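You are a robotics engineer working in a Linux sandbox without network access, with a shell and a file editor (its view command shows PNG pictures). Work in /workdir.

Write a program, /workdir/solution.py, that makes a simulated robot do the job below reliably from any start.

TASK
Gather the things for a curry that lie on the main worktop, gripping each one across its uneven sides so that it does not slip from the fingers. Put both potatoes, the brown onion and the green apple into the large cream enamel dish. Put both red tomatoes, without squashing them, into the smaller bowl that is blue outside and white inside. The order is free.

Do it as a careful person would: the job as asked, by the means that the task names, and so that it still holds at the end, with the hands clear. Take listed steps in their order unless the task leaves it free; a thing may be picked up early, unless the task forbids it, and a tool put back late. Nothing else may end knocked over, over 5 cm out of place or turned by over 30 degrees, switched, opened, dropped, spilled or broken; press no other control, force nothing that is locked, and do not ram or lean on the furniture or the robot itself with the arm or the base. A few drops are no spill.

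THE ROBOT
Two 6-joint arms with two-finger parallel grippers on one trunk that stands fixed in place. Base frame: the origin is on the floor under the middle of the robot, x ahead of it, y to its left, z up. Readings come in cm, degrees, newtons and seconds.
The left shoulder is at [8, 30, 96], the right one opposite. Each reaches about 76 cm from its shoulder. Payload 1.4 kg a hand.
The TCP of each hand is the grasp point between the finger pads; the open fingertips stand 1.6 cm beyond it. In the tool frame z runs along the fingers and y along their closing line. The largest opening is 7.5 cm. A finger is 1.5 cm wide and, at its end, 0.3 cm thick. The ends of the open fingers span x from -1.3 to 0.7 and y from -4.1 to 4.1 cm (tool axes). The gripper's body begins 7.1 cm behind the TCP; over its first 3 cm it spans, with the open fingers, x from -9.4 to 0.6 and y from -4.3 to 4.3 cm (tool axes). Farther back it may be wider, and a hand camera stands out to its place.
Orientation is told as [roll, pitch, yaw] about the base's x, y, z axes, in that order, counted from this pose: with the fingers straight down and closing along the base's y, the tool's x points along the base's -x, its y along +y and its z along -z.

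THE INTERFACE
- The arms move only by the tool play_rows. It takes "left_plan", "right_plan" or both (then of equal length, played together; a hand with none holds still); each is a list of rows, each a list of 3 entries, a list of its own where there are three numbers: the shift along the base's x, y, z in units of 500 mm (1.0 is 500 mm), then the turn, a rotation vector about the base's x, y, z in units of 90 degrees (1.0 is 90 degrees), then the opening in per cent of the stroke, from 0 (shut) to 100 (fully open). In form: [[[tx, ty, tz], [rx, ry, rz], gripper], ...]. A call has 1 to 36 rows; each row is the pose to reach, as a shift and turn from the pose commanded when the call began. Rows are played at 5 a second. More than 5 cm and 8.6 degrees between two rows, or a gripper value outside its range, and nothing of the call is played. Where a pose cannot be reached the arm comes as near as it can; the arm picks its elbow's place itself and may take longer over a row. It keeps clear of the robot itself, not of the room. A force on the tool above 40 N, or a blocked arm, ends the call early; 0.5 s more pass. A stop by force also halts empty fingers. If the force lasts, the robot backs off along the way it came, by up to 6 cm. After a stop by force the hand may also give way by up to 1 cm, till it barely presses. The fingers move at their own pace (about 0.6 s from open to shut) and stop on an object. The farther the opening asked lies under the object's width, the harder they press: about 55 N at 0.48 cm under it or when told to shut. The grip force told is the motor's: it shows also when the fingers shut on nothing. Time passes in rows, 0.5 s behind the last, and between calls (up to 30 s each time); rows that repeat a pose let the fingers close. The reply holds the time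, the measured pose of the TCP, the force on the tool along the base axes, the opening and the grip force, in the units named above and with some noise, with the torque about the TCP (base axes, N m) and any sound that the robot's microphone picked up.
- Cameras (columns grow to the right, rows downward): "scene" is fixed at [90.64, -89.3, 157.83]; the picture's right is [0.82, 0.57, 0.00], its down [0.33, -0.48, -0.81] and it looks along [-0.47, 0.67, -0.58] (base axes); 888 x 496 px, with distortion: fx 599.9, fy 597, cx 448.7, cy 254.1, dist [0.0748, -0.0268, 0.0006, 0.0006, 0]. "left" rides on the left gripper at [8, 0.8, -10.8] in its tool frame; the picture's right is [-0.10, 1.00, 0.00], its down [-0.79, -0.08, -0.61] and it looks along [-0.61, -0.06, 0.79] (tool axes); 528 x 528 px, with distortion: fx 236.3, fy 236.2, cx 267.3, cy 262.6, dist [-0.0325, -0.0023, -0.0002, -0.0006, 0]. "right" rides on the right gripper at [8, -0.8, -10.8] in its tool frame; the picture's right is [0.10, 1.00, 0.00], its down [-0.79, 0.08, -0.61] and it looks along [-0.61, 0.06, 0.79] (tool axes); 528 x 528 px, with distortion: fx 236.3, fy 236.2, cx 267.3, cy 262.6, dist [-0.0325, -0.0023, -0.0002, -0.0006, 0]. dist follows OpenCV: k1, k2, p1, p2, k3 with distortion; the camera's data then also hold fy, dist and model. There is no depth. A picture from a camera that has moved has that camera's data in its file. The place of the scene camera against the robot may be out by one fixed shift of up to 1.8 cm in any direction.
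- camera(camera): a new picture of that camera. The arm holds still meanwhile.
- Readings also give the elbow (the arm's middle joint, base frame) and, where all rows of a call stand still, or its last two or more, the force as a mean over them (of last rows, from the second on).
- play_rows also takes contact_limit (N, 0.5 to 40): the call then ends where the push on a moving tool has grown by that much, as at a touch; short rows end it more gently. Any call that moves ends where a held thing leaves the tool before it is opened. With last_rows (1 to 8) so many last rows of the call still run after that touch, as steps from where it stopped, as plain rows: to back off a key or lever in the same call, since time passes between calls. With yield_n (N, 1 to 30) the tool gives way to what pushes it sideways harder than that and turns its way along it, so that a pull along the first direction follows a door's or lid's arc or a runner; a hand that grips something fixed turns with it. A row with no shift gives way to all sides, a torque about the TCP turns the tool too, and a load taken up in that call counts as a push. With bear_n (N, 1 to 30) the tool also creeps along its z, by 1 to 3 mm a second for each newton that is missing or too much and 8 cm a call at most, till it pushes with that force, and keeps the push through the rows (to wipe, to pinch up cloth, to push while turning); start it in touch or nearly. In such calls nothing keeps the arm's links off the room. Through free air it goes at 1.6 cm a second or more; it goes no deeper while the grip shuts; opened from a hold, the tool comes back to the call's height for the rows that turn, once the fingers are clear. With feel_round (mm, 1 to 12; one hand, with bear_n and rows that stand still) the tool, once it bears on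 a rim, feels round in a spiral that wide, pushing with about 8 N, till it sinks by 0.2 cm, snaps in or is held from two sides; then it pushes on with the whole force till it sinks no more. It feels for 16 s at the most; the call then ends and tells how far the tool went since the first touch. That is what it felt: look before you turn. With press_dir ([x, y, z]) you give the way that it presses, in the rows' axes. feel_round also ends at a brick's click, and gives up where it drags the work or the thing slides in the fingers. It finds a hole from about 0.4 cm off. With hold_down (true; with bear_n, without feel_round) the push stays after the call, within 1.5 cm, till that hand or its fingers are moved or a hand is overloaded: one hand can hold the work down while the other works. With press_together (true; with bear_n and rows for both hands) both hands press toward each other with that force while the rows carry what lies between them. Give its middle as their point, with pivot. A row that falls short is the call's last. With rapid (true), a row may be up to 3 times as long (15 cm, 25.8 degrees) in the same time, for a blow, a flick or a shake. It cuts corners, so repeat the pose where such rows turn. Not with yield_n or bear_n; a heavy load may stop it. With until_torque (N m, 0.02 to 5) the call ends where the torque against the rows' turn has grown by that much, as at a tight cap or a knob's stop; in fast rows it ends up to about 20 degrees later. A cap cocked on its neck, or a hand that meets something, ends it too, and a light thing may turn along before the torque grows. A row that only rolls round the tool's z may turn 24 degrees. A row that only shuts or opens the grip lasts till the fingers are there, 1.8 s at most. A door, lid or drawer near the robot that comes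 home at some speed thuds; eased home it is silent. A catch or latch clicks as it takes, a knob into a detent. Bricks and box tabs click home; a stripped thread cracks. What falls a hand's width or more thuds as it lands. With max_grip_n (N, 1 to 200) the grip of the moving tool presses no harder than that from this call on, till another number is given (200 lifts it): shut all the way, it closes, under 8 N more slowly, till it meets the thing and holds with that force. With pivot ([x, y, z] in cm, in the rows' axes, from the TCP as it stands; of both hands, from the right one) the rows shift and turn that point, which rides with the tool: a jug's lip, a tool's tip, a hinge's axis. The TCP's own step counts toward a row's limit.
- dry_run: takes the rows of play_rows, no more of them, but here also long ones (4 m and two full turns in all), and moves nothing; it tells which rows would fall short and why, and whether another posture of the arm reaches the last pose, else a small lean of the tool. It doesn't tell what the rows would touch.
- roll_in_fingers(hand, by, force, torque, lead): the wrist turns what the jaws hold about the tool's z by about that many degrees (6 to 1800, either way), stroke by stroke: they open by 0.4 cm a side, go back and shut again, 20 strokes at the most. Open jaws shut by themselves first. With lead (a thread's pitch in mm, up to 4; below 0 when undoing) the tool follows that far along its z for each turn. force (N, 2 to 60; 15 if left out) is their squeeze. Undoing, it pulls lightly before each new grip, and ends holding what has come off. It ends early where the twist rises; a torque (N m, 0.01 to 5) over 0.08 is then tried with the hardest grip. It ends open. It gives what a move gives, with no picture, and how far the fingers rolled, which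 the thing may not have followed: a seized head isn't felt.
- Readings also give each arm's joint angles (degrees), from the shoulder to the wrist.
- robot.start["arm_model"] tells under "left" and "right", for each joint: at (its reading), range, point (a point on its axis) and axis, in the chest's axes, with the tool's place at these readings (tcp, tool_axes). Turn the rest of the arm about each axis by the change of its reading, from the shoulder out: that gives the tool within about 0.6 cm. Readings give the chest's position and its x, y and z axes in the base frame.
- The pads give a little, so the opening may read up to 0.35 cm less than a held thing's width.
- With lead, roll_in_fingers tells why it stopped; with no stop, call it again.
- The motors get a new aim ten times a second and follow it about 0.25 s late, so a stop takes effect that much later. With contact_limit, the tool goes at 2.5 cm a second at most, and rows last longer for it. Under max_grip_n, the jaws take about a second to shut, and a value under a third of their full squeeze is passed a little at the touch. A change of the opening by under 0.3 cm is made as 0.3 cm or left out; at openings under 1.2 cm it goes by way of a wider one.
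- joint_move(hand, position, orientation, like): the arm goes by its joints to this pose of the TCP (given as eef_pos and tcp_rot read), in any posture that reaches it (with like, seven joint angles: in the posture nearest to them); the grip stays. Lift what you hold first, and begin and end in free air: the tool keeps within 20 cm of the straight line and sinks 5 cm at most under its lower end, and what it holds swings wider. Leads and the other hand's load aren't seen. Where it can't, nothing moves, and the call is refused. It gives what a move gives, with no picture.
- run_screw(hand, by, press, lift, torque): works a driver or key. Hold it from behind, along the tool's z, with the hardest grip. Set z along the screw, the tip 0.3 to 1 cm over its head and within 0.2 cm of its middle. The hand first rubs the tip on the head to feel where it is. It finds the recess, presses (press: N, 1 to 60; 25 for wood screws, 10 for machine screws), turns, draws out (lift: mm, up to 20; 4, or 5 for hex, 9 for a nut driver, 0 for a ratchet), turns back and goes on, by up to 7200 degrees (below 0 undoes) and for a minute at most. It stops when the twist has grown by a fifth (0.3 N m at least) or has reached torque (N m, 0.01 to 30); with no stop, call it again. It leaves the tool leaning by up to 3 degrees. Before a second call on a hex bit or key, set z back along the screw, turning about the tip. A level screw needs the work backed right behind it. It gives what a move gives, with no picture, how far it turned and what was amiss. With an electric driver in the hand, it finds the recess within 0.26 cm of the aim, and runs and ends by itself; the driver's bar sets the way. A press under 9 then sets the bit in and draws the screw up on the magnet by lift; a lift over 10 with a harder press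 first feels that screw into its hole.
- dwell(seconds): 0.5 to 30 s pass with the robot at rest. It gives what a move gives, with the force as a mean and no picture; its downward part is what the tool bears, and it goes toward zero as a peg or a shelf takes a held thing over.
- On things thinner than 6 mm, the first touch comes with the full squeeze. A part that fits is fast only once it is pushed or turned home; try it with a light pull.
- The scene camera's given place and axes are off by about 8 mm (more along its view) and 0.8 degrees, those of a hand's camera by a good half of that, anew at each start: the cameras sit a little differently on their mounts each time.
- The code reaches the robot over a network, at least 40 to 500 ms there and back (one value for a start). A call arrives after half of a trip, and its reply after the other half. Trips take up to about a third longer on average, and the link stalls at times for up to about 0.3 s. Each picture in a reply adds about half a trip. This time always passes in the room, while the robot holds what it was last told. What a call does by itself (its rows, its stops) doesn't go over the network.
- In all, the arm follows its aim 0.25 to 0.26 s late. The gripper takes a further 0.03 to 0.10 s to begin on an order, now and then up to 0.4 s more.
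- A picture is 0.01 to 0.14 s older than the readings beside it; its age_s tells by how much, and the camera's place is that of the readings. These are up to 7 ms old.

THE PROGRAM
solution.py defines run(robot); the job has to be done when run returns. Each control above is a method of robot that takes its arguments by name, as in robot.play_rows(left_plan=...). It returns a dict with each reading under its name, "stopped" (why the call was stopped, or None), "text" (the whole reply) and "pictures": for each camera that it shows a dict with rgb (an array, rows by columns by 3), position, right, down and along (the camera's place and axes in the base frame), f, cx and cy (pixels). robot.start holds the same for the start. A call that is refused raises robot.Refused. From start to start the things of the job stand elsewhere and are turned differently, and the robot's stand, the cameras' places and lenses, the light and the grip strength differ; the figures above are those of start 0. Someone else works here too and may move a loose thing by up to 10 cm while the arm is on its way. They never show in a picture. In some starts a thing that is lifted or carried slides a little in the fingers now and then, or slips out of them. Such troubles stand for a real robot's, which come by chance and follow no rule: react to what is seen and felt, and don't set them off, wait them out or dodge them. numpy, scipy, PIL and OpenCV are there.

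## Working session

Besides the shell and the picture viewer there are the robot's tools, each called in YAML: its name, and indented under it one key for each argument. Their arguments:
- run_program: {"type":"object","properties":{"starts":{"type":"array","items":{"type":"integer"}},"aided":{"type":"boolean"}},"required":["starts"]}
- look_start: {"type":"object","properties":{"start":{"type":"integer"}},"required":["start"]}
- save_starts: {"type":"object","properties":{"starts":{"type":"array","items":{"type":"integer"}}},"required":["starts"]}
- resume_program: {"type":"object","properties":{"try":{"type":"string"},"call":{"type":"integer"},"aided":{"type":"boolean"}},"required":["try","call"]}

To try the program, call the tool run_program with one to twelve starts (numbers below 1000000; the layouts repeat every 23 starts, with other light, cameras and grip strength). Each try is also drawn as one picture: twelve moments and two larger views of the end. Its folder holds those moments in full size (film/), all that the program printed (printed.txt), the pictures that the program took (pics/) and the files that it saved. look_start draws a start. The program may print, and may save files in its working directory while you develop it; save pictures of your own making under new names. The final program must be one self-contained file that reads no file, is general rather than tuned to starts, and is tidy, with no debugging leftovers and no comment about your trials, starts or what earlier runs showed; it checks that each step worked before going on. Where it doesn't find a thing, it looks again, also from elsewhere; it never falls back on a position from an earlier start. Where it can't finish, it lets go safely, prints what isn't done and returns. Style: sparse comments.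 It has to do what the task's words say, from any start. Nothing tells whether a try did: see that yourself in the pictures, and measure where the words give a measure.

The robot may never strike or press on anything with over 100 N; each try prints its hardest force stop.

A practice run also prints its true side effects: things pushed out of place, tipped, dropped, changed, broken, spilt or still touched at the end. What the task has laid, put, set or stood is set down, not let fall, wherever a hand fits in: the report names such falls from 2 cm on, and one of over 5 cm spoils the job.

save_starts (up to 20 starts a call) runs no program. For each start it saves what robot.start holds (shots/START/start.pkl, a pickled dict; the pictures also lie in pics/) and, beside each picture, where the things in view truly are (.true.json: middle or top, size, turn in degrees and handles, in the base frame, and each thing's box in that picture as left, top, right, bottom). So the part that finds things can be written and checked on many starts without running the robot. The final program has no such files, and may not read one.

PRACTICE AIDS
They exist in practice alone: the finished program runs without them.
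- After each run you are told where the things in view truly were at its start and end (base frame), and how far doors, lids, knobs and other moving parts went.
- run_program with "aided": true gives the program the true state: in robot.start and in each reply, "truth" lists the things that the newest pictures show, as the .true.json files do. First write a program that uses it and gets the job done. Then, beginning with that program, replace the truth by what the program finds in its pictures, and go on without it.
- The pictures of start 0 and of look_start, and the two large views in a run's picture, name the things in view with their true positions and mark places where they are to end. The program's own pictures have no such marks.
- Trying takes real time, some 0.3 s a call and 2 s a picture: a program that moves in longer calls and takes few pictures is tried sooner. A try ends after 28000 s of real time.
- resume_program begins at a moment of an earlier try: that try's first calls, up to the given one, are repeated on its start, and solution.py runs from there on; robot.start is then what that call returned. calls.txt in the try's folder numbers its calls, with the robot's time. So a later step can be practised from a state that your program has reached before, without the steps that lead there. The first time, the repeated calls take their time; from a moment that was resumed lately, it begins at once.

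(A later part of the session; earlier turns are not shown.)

View /workdir/runs/022_start85/film.png

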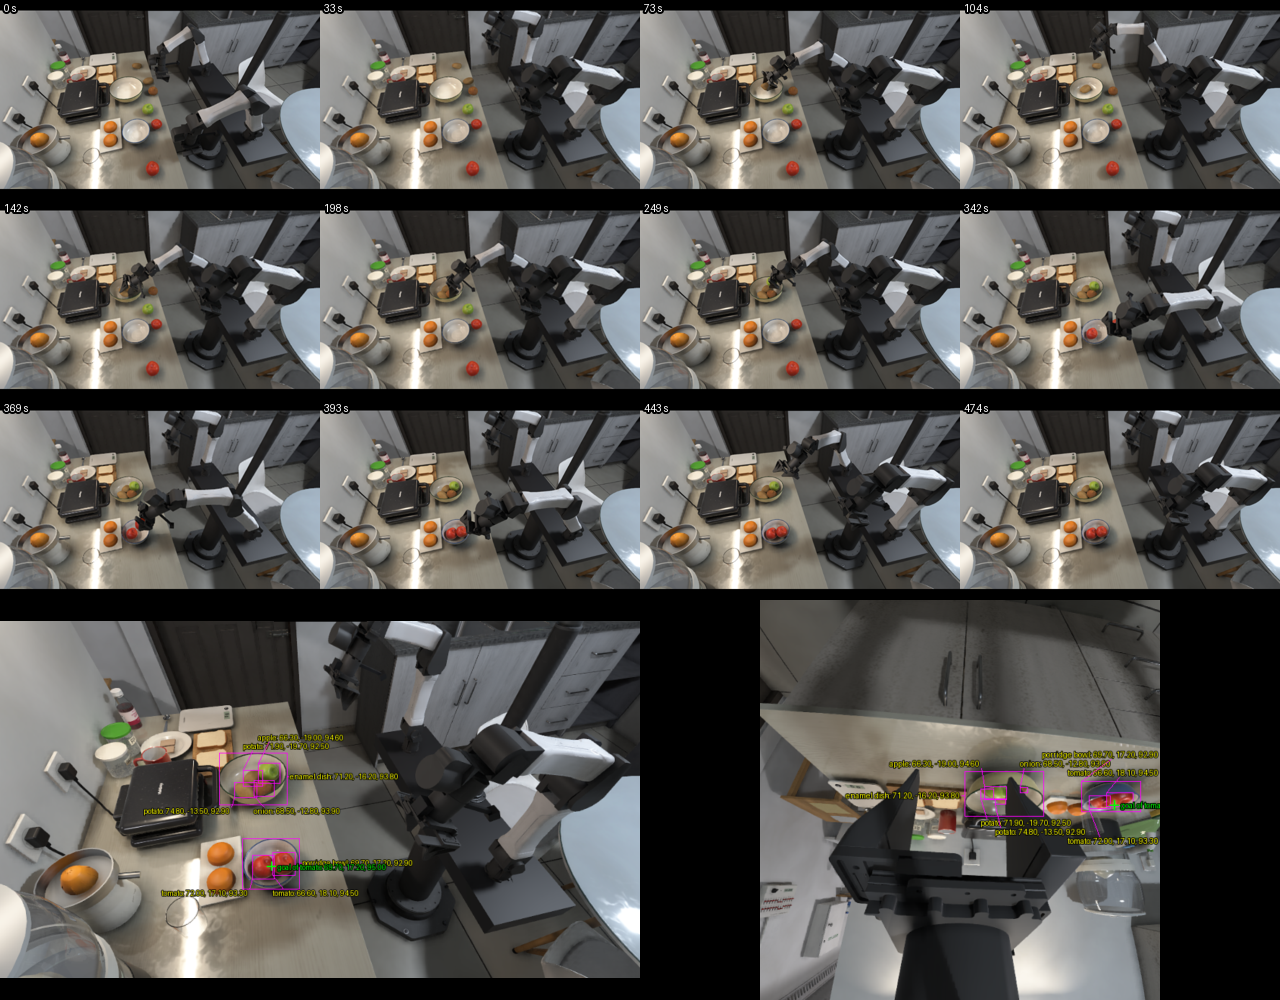

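run_program:
  starts: [87,88,89,92,93,94,95,96,97,98]
  aided: false

```text
start 87: the program ran to its end; ended at 461 s after 220 calls; force stops 0; side effects: none; picture: runs/023_start87/film.png
truly, at the start (base frame, cm): potato middle [51.6, -30.5, 91.8], turned -83.0 degrees; enamel dish middle [66.4, -26.0, 93.8], turned 90.0 degrees; onion middle [51.9, -19.4, 92.8], turned -91.0 degrees; potato middle [59.3, -44.9, 91.8], turned -79.0 degrees; apple middle [51.8, -9.3, 92.8], turned 77.0 degrees; tomato middle [51.3, 8.3, 92.4]; porridge bowl middle [64.5, 7.0, 92.9], turned 90.0 degrees; tomato middle [56.5, 23.4, 92.4]; worktop top drawer middle [74.7, 24.2, 78.8], slid to 0.0 (shut 0.0, open 54.0); sponge middle [78.0, 48.0, 91.6]; worktop third drawer middle [74.7, 24.2, 64.8], slid to 0.0 (shut 0.0, open 54.0); orange half middle [78.5, 7.5, 93.0], turned 90.0 degrees
truly, at the end (base frame, cm): potato middle [68.9, -22.7, 92.6], turned 178.0 degrees; enamel dish middle [66.4, -26.0, 93.8], turned 90.0 degrees; onion middle [64.4, -29.7, 93.7], turned -63.0 degrees; potato middle [71.0, -28.3, 93.2], turned 43.0 degrees; apple middle [62.1, -24.1, 93.9], turned 62.0 degrees; tomato middle [67.4, 5.7, 93.7]; porridge bowl middle [64.5, 6.8, 92.9], turned 93.0 degrees; tomato middle [62.2, 8.1, 93.9]
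truly, parts that move: worktop top drawer slides from 0 (shut) to 540 (open) mm: 0 at the start, 0 to 0 on the way, 0 at the end; worktop third drawer slides from 0 (shut) to 540 (open) mm: 0 at the start, 0 to 0 on the way, 0 at the end; sandwich press switch turns from -7 (shut) to 7 (open) degrees: -7 at the start, -7 to -7 on the way, -7 at the end; kitchen scale tare button slides from 0 (shut) to 2 (open) mm: -0 at the start, -0 to -0 on the way, -0 at the end; sandwich press plate turns from 0 (shut) to 100 (open) degrees: 0.1 at the start, 0 to 0.1 on the way, -0 at the end; plate cupboard left door turns from 0 (shut) to 100 (open) degrees: 0 at the start, 0 to 0 on the way, 0 at the end; filter tap turns from 0 (shut) to 60 (open) degrees: -0 at the start, -0 to -0 on the way, -0 at the end; juicer cone turns from 0 (shut) to 360 (open) degrees: -0 at the start, -0 to -0 on the way, -0 at the end

start 88: the program ran to its end; ended at 323 s after 207 calls; force stops 0; side effects: none; picture: runs/023_start88/film.png
truly, at the start (base frame, cm): potato middle [50.1, -25.6, 91.8], turned 94.0 degrees; enamel dish middle [66.4, -16.0, 93.8], turned 90.0 degrees; onion middle [49.7, -13.5, 92.8], turned -177.0 degrees; potato middle [52.1, -44.3, 91.8], turned -118.0 degrees; apple middle [57.6, 3.0, 92.8], turned 55.0 degrees; tomato middle [52.0, 15.4, 92.4]; porridge bowl middle [64.5, 17.0, 92.9], turned 90.0 degrees; tomato middle [57.3, 41.8, 92.4]; worktop top drawer middle [74.7, 34.2, 78.8], slid to 0.0 (shut 0.0, open 54.0); orange half middle [78.5, 17.5, 93.0], turned 90.0 degrees; plastic board middle [78.5, 13.2, 90.6], turned 90.0 degrees; worktop third drawer middle [74.7, 34.2, 64.8], slid to 0.0 (shut 0.0, open 54.0);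 orange half middle [78.5, 9.0, 93.0], turned 90.0 degrees
truly, at the end (base frame, cm): potato middle [66.4, -13.6, 92.8], turned 138.0 degrees; enamel dish middle [66.4, -16.0, 93.8], turned 90.0 degrees; onion middle [66.3, -20.9, 93.9], turned 175.0 degrees; potato middle [71.6, -16.8, 93.0], turned -99.0 degrees; apple middle [61.1, -16.5, 94.5], turned 64.0 degrees; tomato middle [67.5, 16.5, 93.7]; porridge bowl middle [64.4, 17.0, 92.9], turned 91.0 degrees; tomato middle [61.7, 17.7, 94.1]
truly, parts that move: worktop top drawer slides from 0 (shut) to 540 (open) mm: 0 at the start, 0 to 0 on the way, 0 at the end; worktop third drawer slides from 0 (shut) to 540 (open) mm: 0 at the start, 0 to 0 on the way, 0 at the end; kitchen scale tare button slides from 0 (shut) to 2 (open) mm: -0 at the start, -0 to -0 on the way, -0 at the end; sandwich press switch turns from -7 (shut) to 7 (open) degrees: -7 at the start, -7 to -7 on the way, -7 at the end; plate cupboard right door turns from 0 (shut) to 100 (open) degrees: 0 at the start, 0 to 0 on the way, 0 at the end; sandwich press plate turns from 0 (shut) to 100 (open) degrees: 0.1 at the start, -0 to 0.1 on the way, -0 at the end; plate cupboard left door turns from 0 (shut) to 100 (open) degrees: 0 at the start, 0 to 0 on the way, 0 at the end; filter tap turns from 0 (shut) to 60 (open) degrees: -0 at the start, -0 to -0 on the way, -0 at the end

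start 89: the program ran to its end; ended at 397 s after 211 calls; force stops 0; side effects: none; picture: runs/023_start89/film.png
truly, at the start (base frame, cm): potato middle [49.0, -20.1, 91.8], turned 100.0 degrees; enamel dish middle [66.4, -16.0, 93.8], turned 90.0 degrees; onion middle [50.9, -7.2, 92.8], turned -160.0 degrees; potato middle [54.6, -39.8, 91.8], turned -84.0 degrees; apple middle [48.2, 3.7, 92.8], turned 98.0 degrees; tomato middle [50.7, 20.7, 92.4]; porridge bowl middle [64.5, 17.0, 92.9], turned 90.0 degrees; tomato middle [55.7, 41.3, 92.4]; worktop top drawer middle [74.7, 34.2, 78.8], slid to 0.0 (shut 0.0, open 54.0); slice of bread middle [80.6, -33.2, 92.1]; orange half middle [78.5, 17.5, 93.0], turned 90.0 degrees; bread board middle [80.5, -39.5, 90.7], turned 90.0 degrees; plastic board middle [78.5, 13.2, 90.6], turned 90.0 degrees; worktop third drawer middle [74.7, 34.2, 64.8], slid to 0.0 (shut 0.0, open 54.0); slice of bread middle [80.6, -46.0, 92.1]; orange half middle [78.5, 9.0, 93.0], turned 90.0 degrees
truly, at the end (base frame, cm): potato middle [65.5, -13.9, 92.8], turned 143.0 degrees; enamel dish middle [66.4, -16.0, 93.8], turned 90.0 degrees; onion middle [67.1, -20.5, 93.7], turned -134.0 degrees; potato middle [71.4, -15.0, 93.2], turned -117.0 degrees; apple middle [61.2, -17.7, 94.7], turned 77.0 degrees; tomato middle [62.2, 19.1, 94.1]; porridge bowl middle [64.4, 17.3, 92.9], turned 88.0 degrees; tomato middle [67.0, 15.9, 93.5]
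truly, parts that move: worktop top drawer slides from 0 (shut) to 540 (open) mm: 0 at the start, 0 to 0 on the way, 0 at the end; worktop third drawer slides from 0 (shut) to 540 (open) mm: 0 at the start, 0 to 0 on the way, 0 at the end; kitchen scale tare button slides from 0 (shut) to 2 (open) mm: -0 at the start, -0 to -0 on the way, -0 at the end; sandwich press switch turns from -7 (shut) to 7 (open) degrees: -7 at the start, -7 to -7 on the way, -7 at the end; sandwich press plate turns from 0 (shut) to 100 (open) degrees: 0.1 at the start, 0 to 0.1 on the way, -0 at the end; plate cupboard left door turns from 0 (shut) to 100 (open) degrees: 0 at the start, 0 to 0 on the way, 0 at the end; filter tap turns from 0 (shut) to 60 (open) degrees: -0 at the start, -0 to -0 on the way, -0 at the end; juicer cone turns from 0 (shut) to 360 (open) degrees: -0 at the start, -0 to -0 on the way, -0 at the end

start 92: the program ran to its end; ended at 345 s after 213 calls; force stops 0; side effects: none; picture: runs/023_start92/film.png
truly, at the start (base frame, cm): potato middle [49.9, -34.2, 91.8], turned -64.0 degrees; enamel dish middle [66.4, -26.0, 93.8], turned 90.0 degrees; onion middle [49.0, -16.6, 92.8], turned -9.0 degrees; potato middle [50.2, -55.0, 91.8], turned -7.0 degrees; apple middle [48.1, -7.8, 92.8], turned 90.0 degrees; tomato middle [48.7, 3.7, 92.4]; porridge bowl middle [64.5, 7.0, 92.9], turned 90.0 degrees; tomato middle [65.0, 19.7, 92.4]; worktop top drawer middle [74.7, 24.2, 78.8], slid to 0.0 (shut 0.0, open 54.0); sponge middle [78.0, 48.0, 91.6]; worktop third drawer middle [74.7, 24.2, 64.8], slid to 0.0 (shut 0.0, open 54.0)
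truly, at the end (base frame, cm): potato middle [69.9, -21.8, 93.1], turned -40.0 degrees; enamel dish middle [66.4, -26.0, 93.8], turned 90.0 degrees; onion middle [63.9, -30.1, 93.8], turned 11.0 degrees; potato middle [70.1, -28.5, 93.2], turned 55.0 degrees; apple middle [63.2, -22.5, 93.8], turned 81.0 degrees; tomato middle [62.3, 8.7, 94.1]; porridge bowl middle [64.6, 7.0, 92.9], turned 88.0 degrees; tomato middle [66.9, 5.6, 93.4]
truly, parts that move: worktop top drawer slides from 0 (shut) to 540 (open) mm: 0 at the start, 0 to 0 on the way, 0 at the end; worktop third drawer slides from 0 (shut) to 540 (open) mm: 0 at the start, 0 to 0 on the way, 0 at the end; sandwich press switch turns from -7 (shut) to 7 (open) degrees: -7 at the start, -7 to -7 on the way, -7 at the end; sandwich press plate turns from 0 (shut) to 100 (open) degrees: 0.1 at the start, 0 to 0.1 on the way, -0 at the end; kitchen scale tare button slides from 0 (shut) to 2 (open) mm: -0 at the start, -0 to -0 on the way, -0 at the end; plate cupboard right door turns from 0 (shut) to 100 (open) degrees: 0 at the start, 0 to 0 on the way, 0 at the end; plate cupboard left door turns from 0 (shut) to 100 (open) degrees: 0 at the start, 0 to 0 on the way, 0 at the end; filter tap turns from 0 (shut) to 60 (open) degrees: -0 at the start, -0 to -0 on the way, -0 at the end

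start 93: the program ran to its end; ended at 379 s after 211 calls; force stops 0; side effects: none; picture: runs/023_start93/film.png
truly, at the start (base frame, cm): potato middle [49.2, -37.2, 91.8], turned 84.0 degrees; enamel dish middle [66.4, -21.0, 93.8], turned 90.0 degrees; onion middle [50.1, -18.8, 92.8], turned -13.0 degrees; potato middle [49.2, -54.4, 91.8], turned 119.0 degrees; apple middle [49.9, 4.5, 92.8], turned 179.0 degrees; tomato middle [49.2, 17.3, 92.4]; porridge bowl middle [62.9, 11.4, 92.9], turned -88.0 degrees; tomato middle [66.1, 32.6, 92.4]; worktop top drawer middle [74.7, 29.2, 78.8], slid to 0.0 (shut 0.0, open 54.0); worktop third drawer middle [74.7, 29.2, 64.8], slid to 0.0 (shut 0.0, open 54.0); orange half middle [78.5, 12.5, 93.0], turned 90.0 degrees; plate cupboard right door middle [49.8, -55.5, 49.2], turned to 0.0 degrees (shut 0.0, open 100.0); sponge middle [78.0, 53.0, 91.6]; plastic board middle [78.5, 8.2, 90.6], turned 90.0 degrees
truly, at the end (base frame, cm): potato middle [70.5, -23.6, 93.2], turned -145.0 degrees; enamel dish middle [66.4, -21.0, 93.8], turned 90.0 degrees; onion middle [63.6, -25.0, 93.9], turned 12.0 degrees; potato middle [69.3, -17.9, 92.6], turned 174.0 degrees; apple middle [62.7, -18.9, 93.8], turned 144.0 degrees; tomato middle [60.4, 13.4, 94.3]; porridge bowl middle [62.8, 11.5, 92.9], turned -89.0 degrees; tomato middle [64.9, 10.2, 93.4]
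truly, parts that move: worktop top drawer slides from 0 (shut) to 540 (open) mm: 0 at the start, 0 to 0 on the way, 0 at the end; worktop third drawer slides from 0 (shut) to 540 (open) mm: 0 at the start, 0 to 0 on the way, 0 at the end; plate cupboard right door turns from 0 (shut) to 100 (open) degrees: 0 at the start, 0 to 0 on the way, 0 at the end; kitchen scale tare button slides from 0 (shut) to 2 (open) mm: -0 at the start, -0 to -0 on the way, -0 at the end; sandwich press plate turns from 0 (shut) to 100 (open) degrees: 0.1 at the start, 0 to 0.1 on the way, -0 at the end; sandwich press switch turns from -7 (shut) to 7 (open) degrees: -7 at the start, -7 to -7 on the way, -7 at the end; plate cupboard left door turns from 0 (shut) to 100 (open) degrees: 0 at the start, 0 to 0 on the way, 0 at the end; filter tap turns from 0 (shut) to 60 (open) degrees: -0 at the start, -0 to -0 on the way, -0 at the end

start 94: the program ran to its end; ended at 424 s after 207 calls; force stops 0; side effects: none; picture: runs/023_start94/film.png
truly, at the start (base frame, cm): potato middle [50.1, -30.6, 91.8], turned 94.0 degrees; enamel dish middle [66.4, -21.0, 93.8], turned 90.0 degrees; onion middle [51.8, -7.6, 92.8], turned -91.0 degrees; potato middle [59.6, -44.8, 91.8], turned 160.0 degrees; apple middle [60.6, -2.0, 92.8], turned -72.0 degrees; tomato middle [50.0, 22.3, 92.4]; porridge bowl middle [62.7, 12.6, 92.9], turned 177.0 degrees; tomato middle [51.9, 40.3, 92.4]; plate cupboard right door middle [49.8, -55.5, 49.2], turned to 0.0 degrees (shut 0.0, open 100.0)
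truly, at the end (base frame, cm): potato middle [69.2, -18.0, 92.6], turned 169.0 degrees; enamel dish middle [66.4, -21.0, 93.8], turned 90.0 degrees; onion middle [64.8, -24.4, 93.6], turned -81.0 degrees; potato middle [70.7, -24.1, 93.1], turned -117.0 degrees; apple middle [62.5, -18.1, 93.9], turned -71.0 degrees; tomato middle [65.6, 11.6, 93.7]; porridge bowl middle [62.5, 12.4, 92.9], turned -179.0 degrees; tomato middle [60.0, 12.4, 93.9]
truly, parts that move: plate cupboard right door turns from 0 (shut) to 100 (open) degrees: 0 at the start, 0 to 0 on the way, 0 at the end; sandwich press switch turns from -7 (shut) to 7 (open) degrees: -7 at the start, -7 to -7 on the way, -7 at the end; sandwich press plate turns from 0 (shut) to 100 (open) degrees: 0.1 at the start, 0 to 0.1 on the way, -0 at the end; kitchen scale tare button slides from 0 (shut) to 2 (open) mm: -0 at the start, -0 to -0 on the way, -0 at the end; plate cupboard left door turns from 0 (shut) to 100 (open) degrees: 0 at the start, 0 to 0 on the way, 0 at the end; worktop top drawer slides from 0 (shut) to 540 (open) mm: 0 at the start, 0 to 0 on the way, 0 at the end; filter tap turns from 0 (shut) to 60 (open) degrees: -0 at the start, -0 to -0 on the way, -0 at the end; worktop third drawer slides from 0 (shut) to 540 (open) mm: 0 at the start, 0 to 0 on the way, 0 at the end

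start 95: the program ran to its end; ended at 344 s after 212 calls; force stops 0; side effects: none; picture: runs/023_start95/film.png
truly, at the start (base frame, cm): potato middle [50.3, -27.5, 91.8], turned -77.0 degrees; enamel dish middle [66.4, -16.0, 93.8], turned 90.0 degrees; onion middle [48.8, -11.5, 92.8], turned -14.0 degrees; potato middle [64.5, -46.1, 91.8], turned -14.0 degrees; apple middle [49.4, 1.6, 92.8], turned 169.0 degrees; tomato middle [51.8, 21.4, 92.4]; porridge bowl middle [64.5, 17.0, 92.9], turned 90.0 degrees; tomato middle [58.6, 31.7, 92.4]; worktop top drawer middle [74.7, 34.2, 78.8], slid to 0.0 (shut 0.0, open 54.0); orange half middle [78.5, 17.5, 93.0], turned 90.0 degrees; plastic board middle [78.5, 13.2, 90.6], turned 90.0 degrees; worktop third drawer middle [74.7, 34.2, 64.8], slid to 0.0 (shut 0.0, open 54.0); orange half middle [78.5, 9.0, 93.0], turned 90.0 degrees
truly, at the end (base frame, cm): potato middle [71.1, -18.0, 93.2], turned 40.0 degrees; enamel dish middle [66.4, -16.1, 93.8], turned 90.0 degrees; onion middle [63.9, -13.7, 93.5], turned -40.0 degrees; potato middle [69.5, -11.4, 93.3], turned -58.0 degrees; apple middle [65.1, -21.5, 94.2], turned 172.0 degrees; tomato middle [61.5, 16.0, 94.1]; porridge bowl middle [64.3, 16.9, 92.9], turned 93.0 degrees; tomato middle [67.1, 17.1, 93.5]
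truly, parts that move: worktop top drawer slides from 0 (shut) to 540 (open) mm: 0 at the start, 0 to 0 on the way, 0 at the end; worktop third drawer slides from 0 (shut) to 540 (open) mm: 0 at the start, 0 to 0 on the way, 0 at the end; kitchen scale tare button slides from 0 (shut) to 2 (open) mm: -0 at the start, -0 to -0 on the way, -0 at the end; sandwich press switch turns from -7 (shut) to 7 (open) degrees: -7 at the start, -7 to -7 on the way, -7 at the end; sandwich press plate turns from 0 (shut) to 100 (open) degrees: 0.1 at the start, 0 to 0.1 on the way, -0 at the end; plate cupboard left door turns from 0 (shut) to 100 (open) degrees: 0 at the start, 0 to 0 on the way, 0 at the end; filter tap turns from 0 (shut) to 60 (open) degrees: -0 at the start, -0 to -0 on the way, -0 at the end; juicer cone turns from 0 (shut) to 360 (open) degrees: -0 at the start, -0 to -0 on the way, -0 at the end

start 96: the program ran to its end; ended at 333 s after 215 calls; force stops 0; side effects: none; picture: runs/023_start96/film.png
truly, at the start (base frame, cm): potato middle [50.1, -30.6, 91.8], turned 94.0 degrees; enamel dish middle [66.4, -21.0, 93.8], turned 90.0 degrees; onion middle [50.6, -20.5, 92.8], turned -179.0 degrees; potato middle [53.5, -43.3, 91.8], turned 107.0 degrees; apple middle [62.4, -4.6, 92.8], turned 98.0 degrees; tomato middle [50.5, 16.6, 92.4]; porridge bowl middle [64.5, 12.0, 92.9], turned 90.0 degrees; tomato middle [51.1, 32.9, 92.4]; worktop top drawer middle [74.7, 29.2, 78.8], slid to 0.0 (shut 0.0, open 54.0); slice of bread middle [80.6, -38.2, 92.1]; worktop third drawer middle [74.7, 29.2, 64.8], slid to 0.0 (shut 0.0, open 54.0); orange half middle [78.5, 12.5, 93.0], turned 90.0 degrees; plate cupboard left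 door middle [49.8, -15.1, 49.2], turned to 0.0 degrees (shut 0.0, open 100.0); bread board middle [80.5, -44.5, 90.7], turned 90.0 degrees; sponge middle [78.0, 53.0, 91.6]; plastic board middle [78.5, 8.2, 90.6], turned 90.0 degrees
truly, at the end (base frame, cm): potato middle [69.6, -17.8, 93.6], turned 119.0 degrees; enamel dish middle [66.4, -21.1, 93.8], turned 91.0 degrees; onion middle [63.8, -17.6, 93.8], turned 177.0 degrees; potato middle [69.5, -24.5, 92.9], turned -141.0 degrees; apple middle [62.6, -24.6, 94.0], turned 114.0 degrees; tomato middle [67.3, 11.3, 93.4]; porridge bowl middle [64.8, 12.1, 92.9], turned 90.0 degrees; tomato middle [62.4, 14.0, 94.3]
truly, parts that move: worktop top drawer slides from 0 (shut) to 540 (open) mm: 0 at the start, 0 to 0 on the way, 0 at the end; worktop third drawer slides from 0 (shut) to 540 (open) mm: 0 at the start, 0 to 0 on the way, 0 at the end; plate cupboard left door turns from 0 (shut) to 100 (open) degrees: 0 at the start, 0 to 0 on the way, 0 at the end; kitchen scale tare button slides from 0 (shut) to 2 (open) mm: -0 at the start, -0 to -0 on the way, -0 at the end; plate cupboard right door turns from 0 (shut) to 100 (open) degrees: 0 at the start, 0 to 0 on the way, 0 at the end; sandwich press plate turns from 0 (shut) to 100 (open) degrees: 0.1 at the start, 0 to 0.1 on the way, -0 at the end; sandwich press switch turns from -7 (shut) to 7 (open) degrees: -7 at the start, -7 to -7 on the way, -7 at the end; filter tap turns from 0 (shut) to 60 (open) degrees: -0 at the start, -0 to -0 on the way, -0 at the end

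start 97: the program ran to its end; ended at 395 s after 221 calls; force stops 0; side effects: none; picture: runs/023_start97/film.png
truly, at the start (base frame, cm): potato middle [51.3, -26.6, 91.8], turned -80.0 degrees; enamel dish middle [66.4, -21.0, 93.8], turned 90.0 degrees; onion middle [50.6, -12.4, 92.8], turned -178.0 degrees; potato middle [63.1, -42.3, 91.8], turned -144.0 degrees; apple middle [59.8, -2.3, 92.8], turned 117.0 degrees; tomato middle [52.6, 25.3, 92.4]; porridge bowl middle [64.5, 12.0, 92.9], turned 90.0 degrees; tomato middle [60.6, 36.5, 92.4]; worktop top drawer middle [74.7, 29.2, 78.8], slid to 0.0 (shut 0.0, open 54.0); slice of bread middle [80.6, -38.2, 92.1]; worktop third drawer middle [74.7, 29.2, 64.8], slid to 0.0 (shut 0.0, open 54.0); orange half middle [78.5, 12.5, 93.0], turned 90.0 degrees; plate cupboard left door middle [49.8, -15.1, 49.2], turned to 0.0 degrees (shut 0.0, open 100.0); bread board middle [80.5, -44.5, 90.7], turned 90.0 degrees; plastic board middle [78.5, 8.2, 90.6], turned 90.0 degrees; sponge middle [78.0, 53.0, 91.6]
truly, at the end (base frame, cm): potato middle [67.3, -17.7, 93.3], turned -47.0 degrees; enamel dish middle [66.3, -21.1, 93.8], turned 88.0 degrees; onion middle [66.2, -25.1, 93.7], turned -167.0 degrees; potato middle [71.8, -22.2, 93.1], turned -97.0 degrees; apple middle [61.4, -19.9, 94.0], turned 124.0 degrees; tomato middle [62.1, 14.3, 94.4]; porridge bowl middle [64.4, 12.2, 92.9], turned 88.0 degrees; tomato middle [66.7, 11.0, 93.4]
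truly, parts that move: worktop top drawer slides from 0 (shut) to 540 (open) mm: 0 at the start, 0 to 0 on the way, 0 at the end; worktop third drawer slides from 0 (shut) to 540 (open) mm: 0 at the start, 0 to 0 on the way, 0 at the end; plate cupboard left door turns from 0 (shut) to 100 (open) degrees: 0 at the start, 0 to 0 on the way, 0 at the end; kitchen scale tare button slides from 0 (shut) to 2 (open) mm: -0 at the start, -0 to -0 on the way, -0 at the end; sandwich press switch turns from -7 (shut) to 7 (open) degrees: -7 at the start, -7 to -7 on the way, -7 at the end; sandwich press plate turns from 0 (shut) to 100 (open) degrees: 0.1 at the start, -0 to 0.1 on the way, -0 at the end; filter tap turns from 0 (shut) to 60 (open) degrees: -0 at the start, -0 to -0 on the way, -0 at the end; kettle switch turns from 0 (shut) to 14 (open) degrees: 0 at the start, 0 to 0 on the way, 0 at the end

start 98: the program ran to its end; ended at 388 s after 206 calls; force stops 0; side effects: none; picture: runs/023_start98/film.png
truly, at the start (base frame, cm): potato middle [50.2, -31.0, 91.8], turned -82.0 degrees; enamel dish middle [66.4, -21.0, 93.8], turned 90.0 degrees; onion middle [50.9, -16.1, 92.8], turned -179.0 degrees; potato middle [56.8, -51.4, 91.8], turned -12.0 degrees; apple middle [50.4, 2.3, 92.8], turned 81.0 degrees; tomato middle [49.7, 14.6, 92.4]; porridge bowl middle [63.2, 19.1, 92.9], turned 0.0 degrees; tomato middle [49.5, 32.2, 92.4]; plate cupboard right door middle [49.8, -55.5, 49.2], turned to 0.0 degrees (shut 0.0, open 100.0); worktop top drawer middle [74.7, 29.2, 78.8], slid to 0.0 (shut 0.0, open 54.0)
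truly, at the end (base frame, cm): potato middle [69.5, -23.0, 92.7], turned 5.0 degrees; enamel dish middle [66.4, -21.0, 93.8], turned 90.0 degrees; onion middle [63.0, -19.0, 93.7], turned 166.0 degrees; potato middle [69.8, -17.3, 92.9], turned -24.0 degrees; apple middle [63.7, -26.4, 94.6], turned 63.0 degrees; tomato middle [66.0, 18.3, 93.5]; porridge bowl middle [63.3, 19.1, 92.9], turned 2.0 degrees; tomato middle [60.8, 20.6, 94.2]
truly, parts that move: plate cupboard right door turns from 0 (shut) to 100 (open) degrees: 0 at the start, 0 to 0 on the way, 0 at the end; worktop top drawer slides from 0 (shut) to 540 (open) mm: 0 at the start, 0 to 0 on the way, 0 at the end; sandwich press plate turns from 0 (shut) to 100 (open) degrees: 0.1 at the start, 0 to 0.1 on the way, -0 at the end; sandwich press switch turns from -7 (shut) to 7 (open) degrees: -7 at the start, -7 to -7 on the way, -7 at the end; kitchen scale tare button slides from 0 (shut) to 2 (open) mm: -0 at the start, -0 to -0 on the way, -0 at the end; plate cupboard left door turns from 0 (shut) to 100 (open) degrees: 0 at the start, 0 to 0 on the way, 0 at the end; filter tap turns from 0 (shut) to 60 (open) degrees: -0 at the start, -0 to -0 on the way, -0 at the end; worktop third drawer slides from 0 (shut) to 540 (open) mm: 0 at the start, 0 to 0 on the way, 0 at the end
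```

```bash
cd /workdir && md5sum solution.py runs/022_start*/solution.py runs/023_start*/solution.py | awk '{print $1}' | sort | uniq -c; echo "printed:"; cat runs/022_start*/printed.txt runs/023_start*/printed.txt 2>/dev/null | grep -c .; echo "leftovers:"; grep -n -i -E "DEV\b|truth|open\(|pickle|debug|trial|imwrite" solution.py; python3 -c "import solution; print(callable(solution.run))"
```

```text
     23 acc52de8dada4809c379b5671d654a84
printed:
0
leftovers:
True
```

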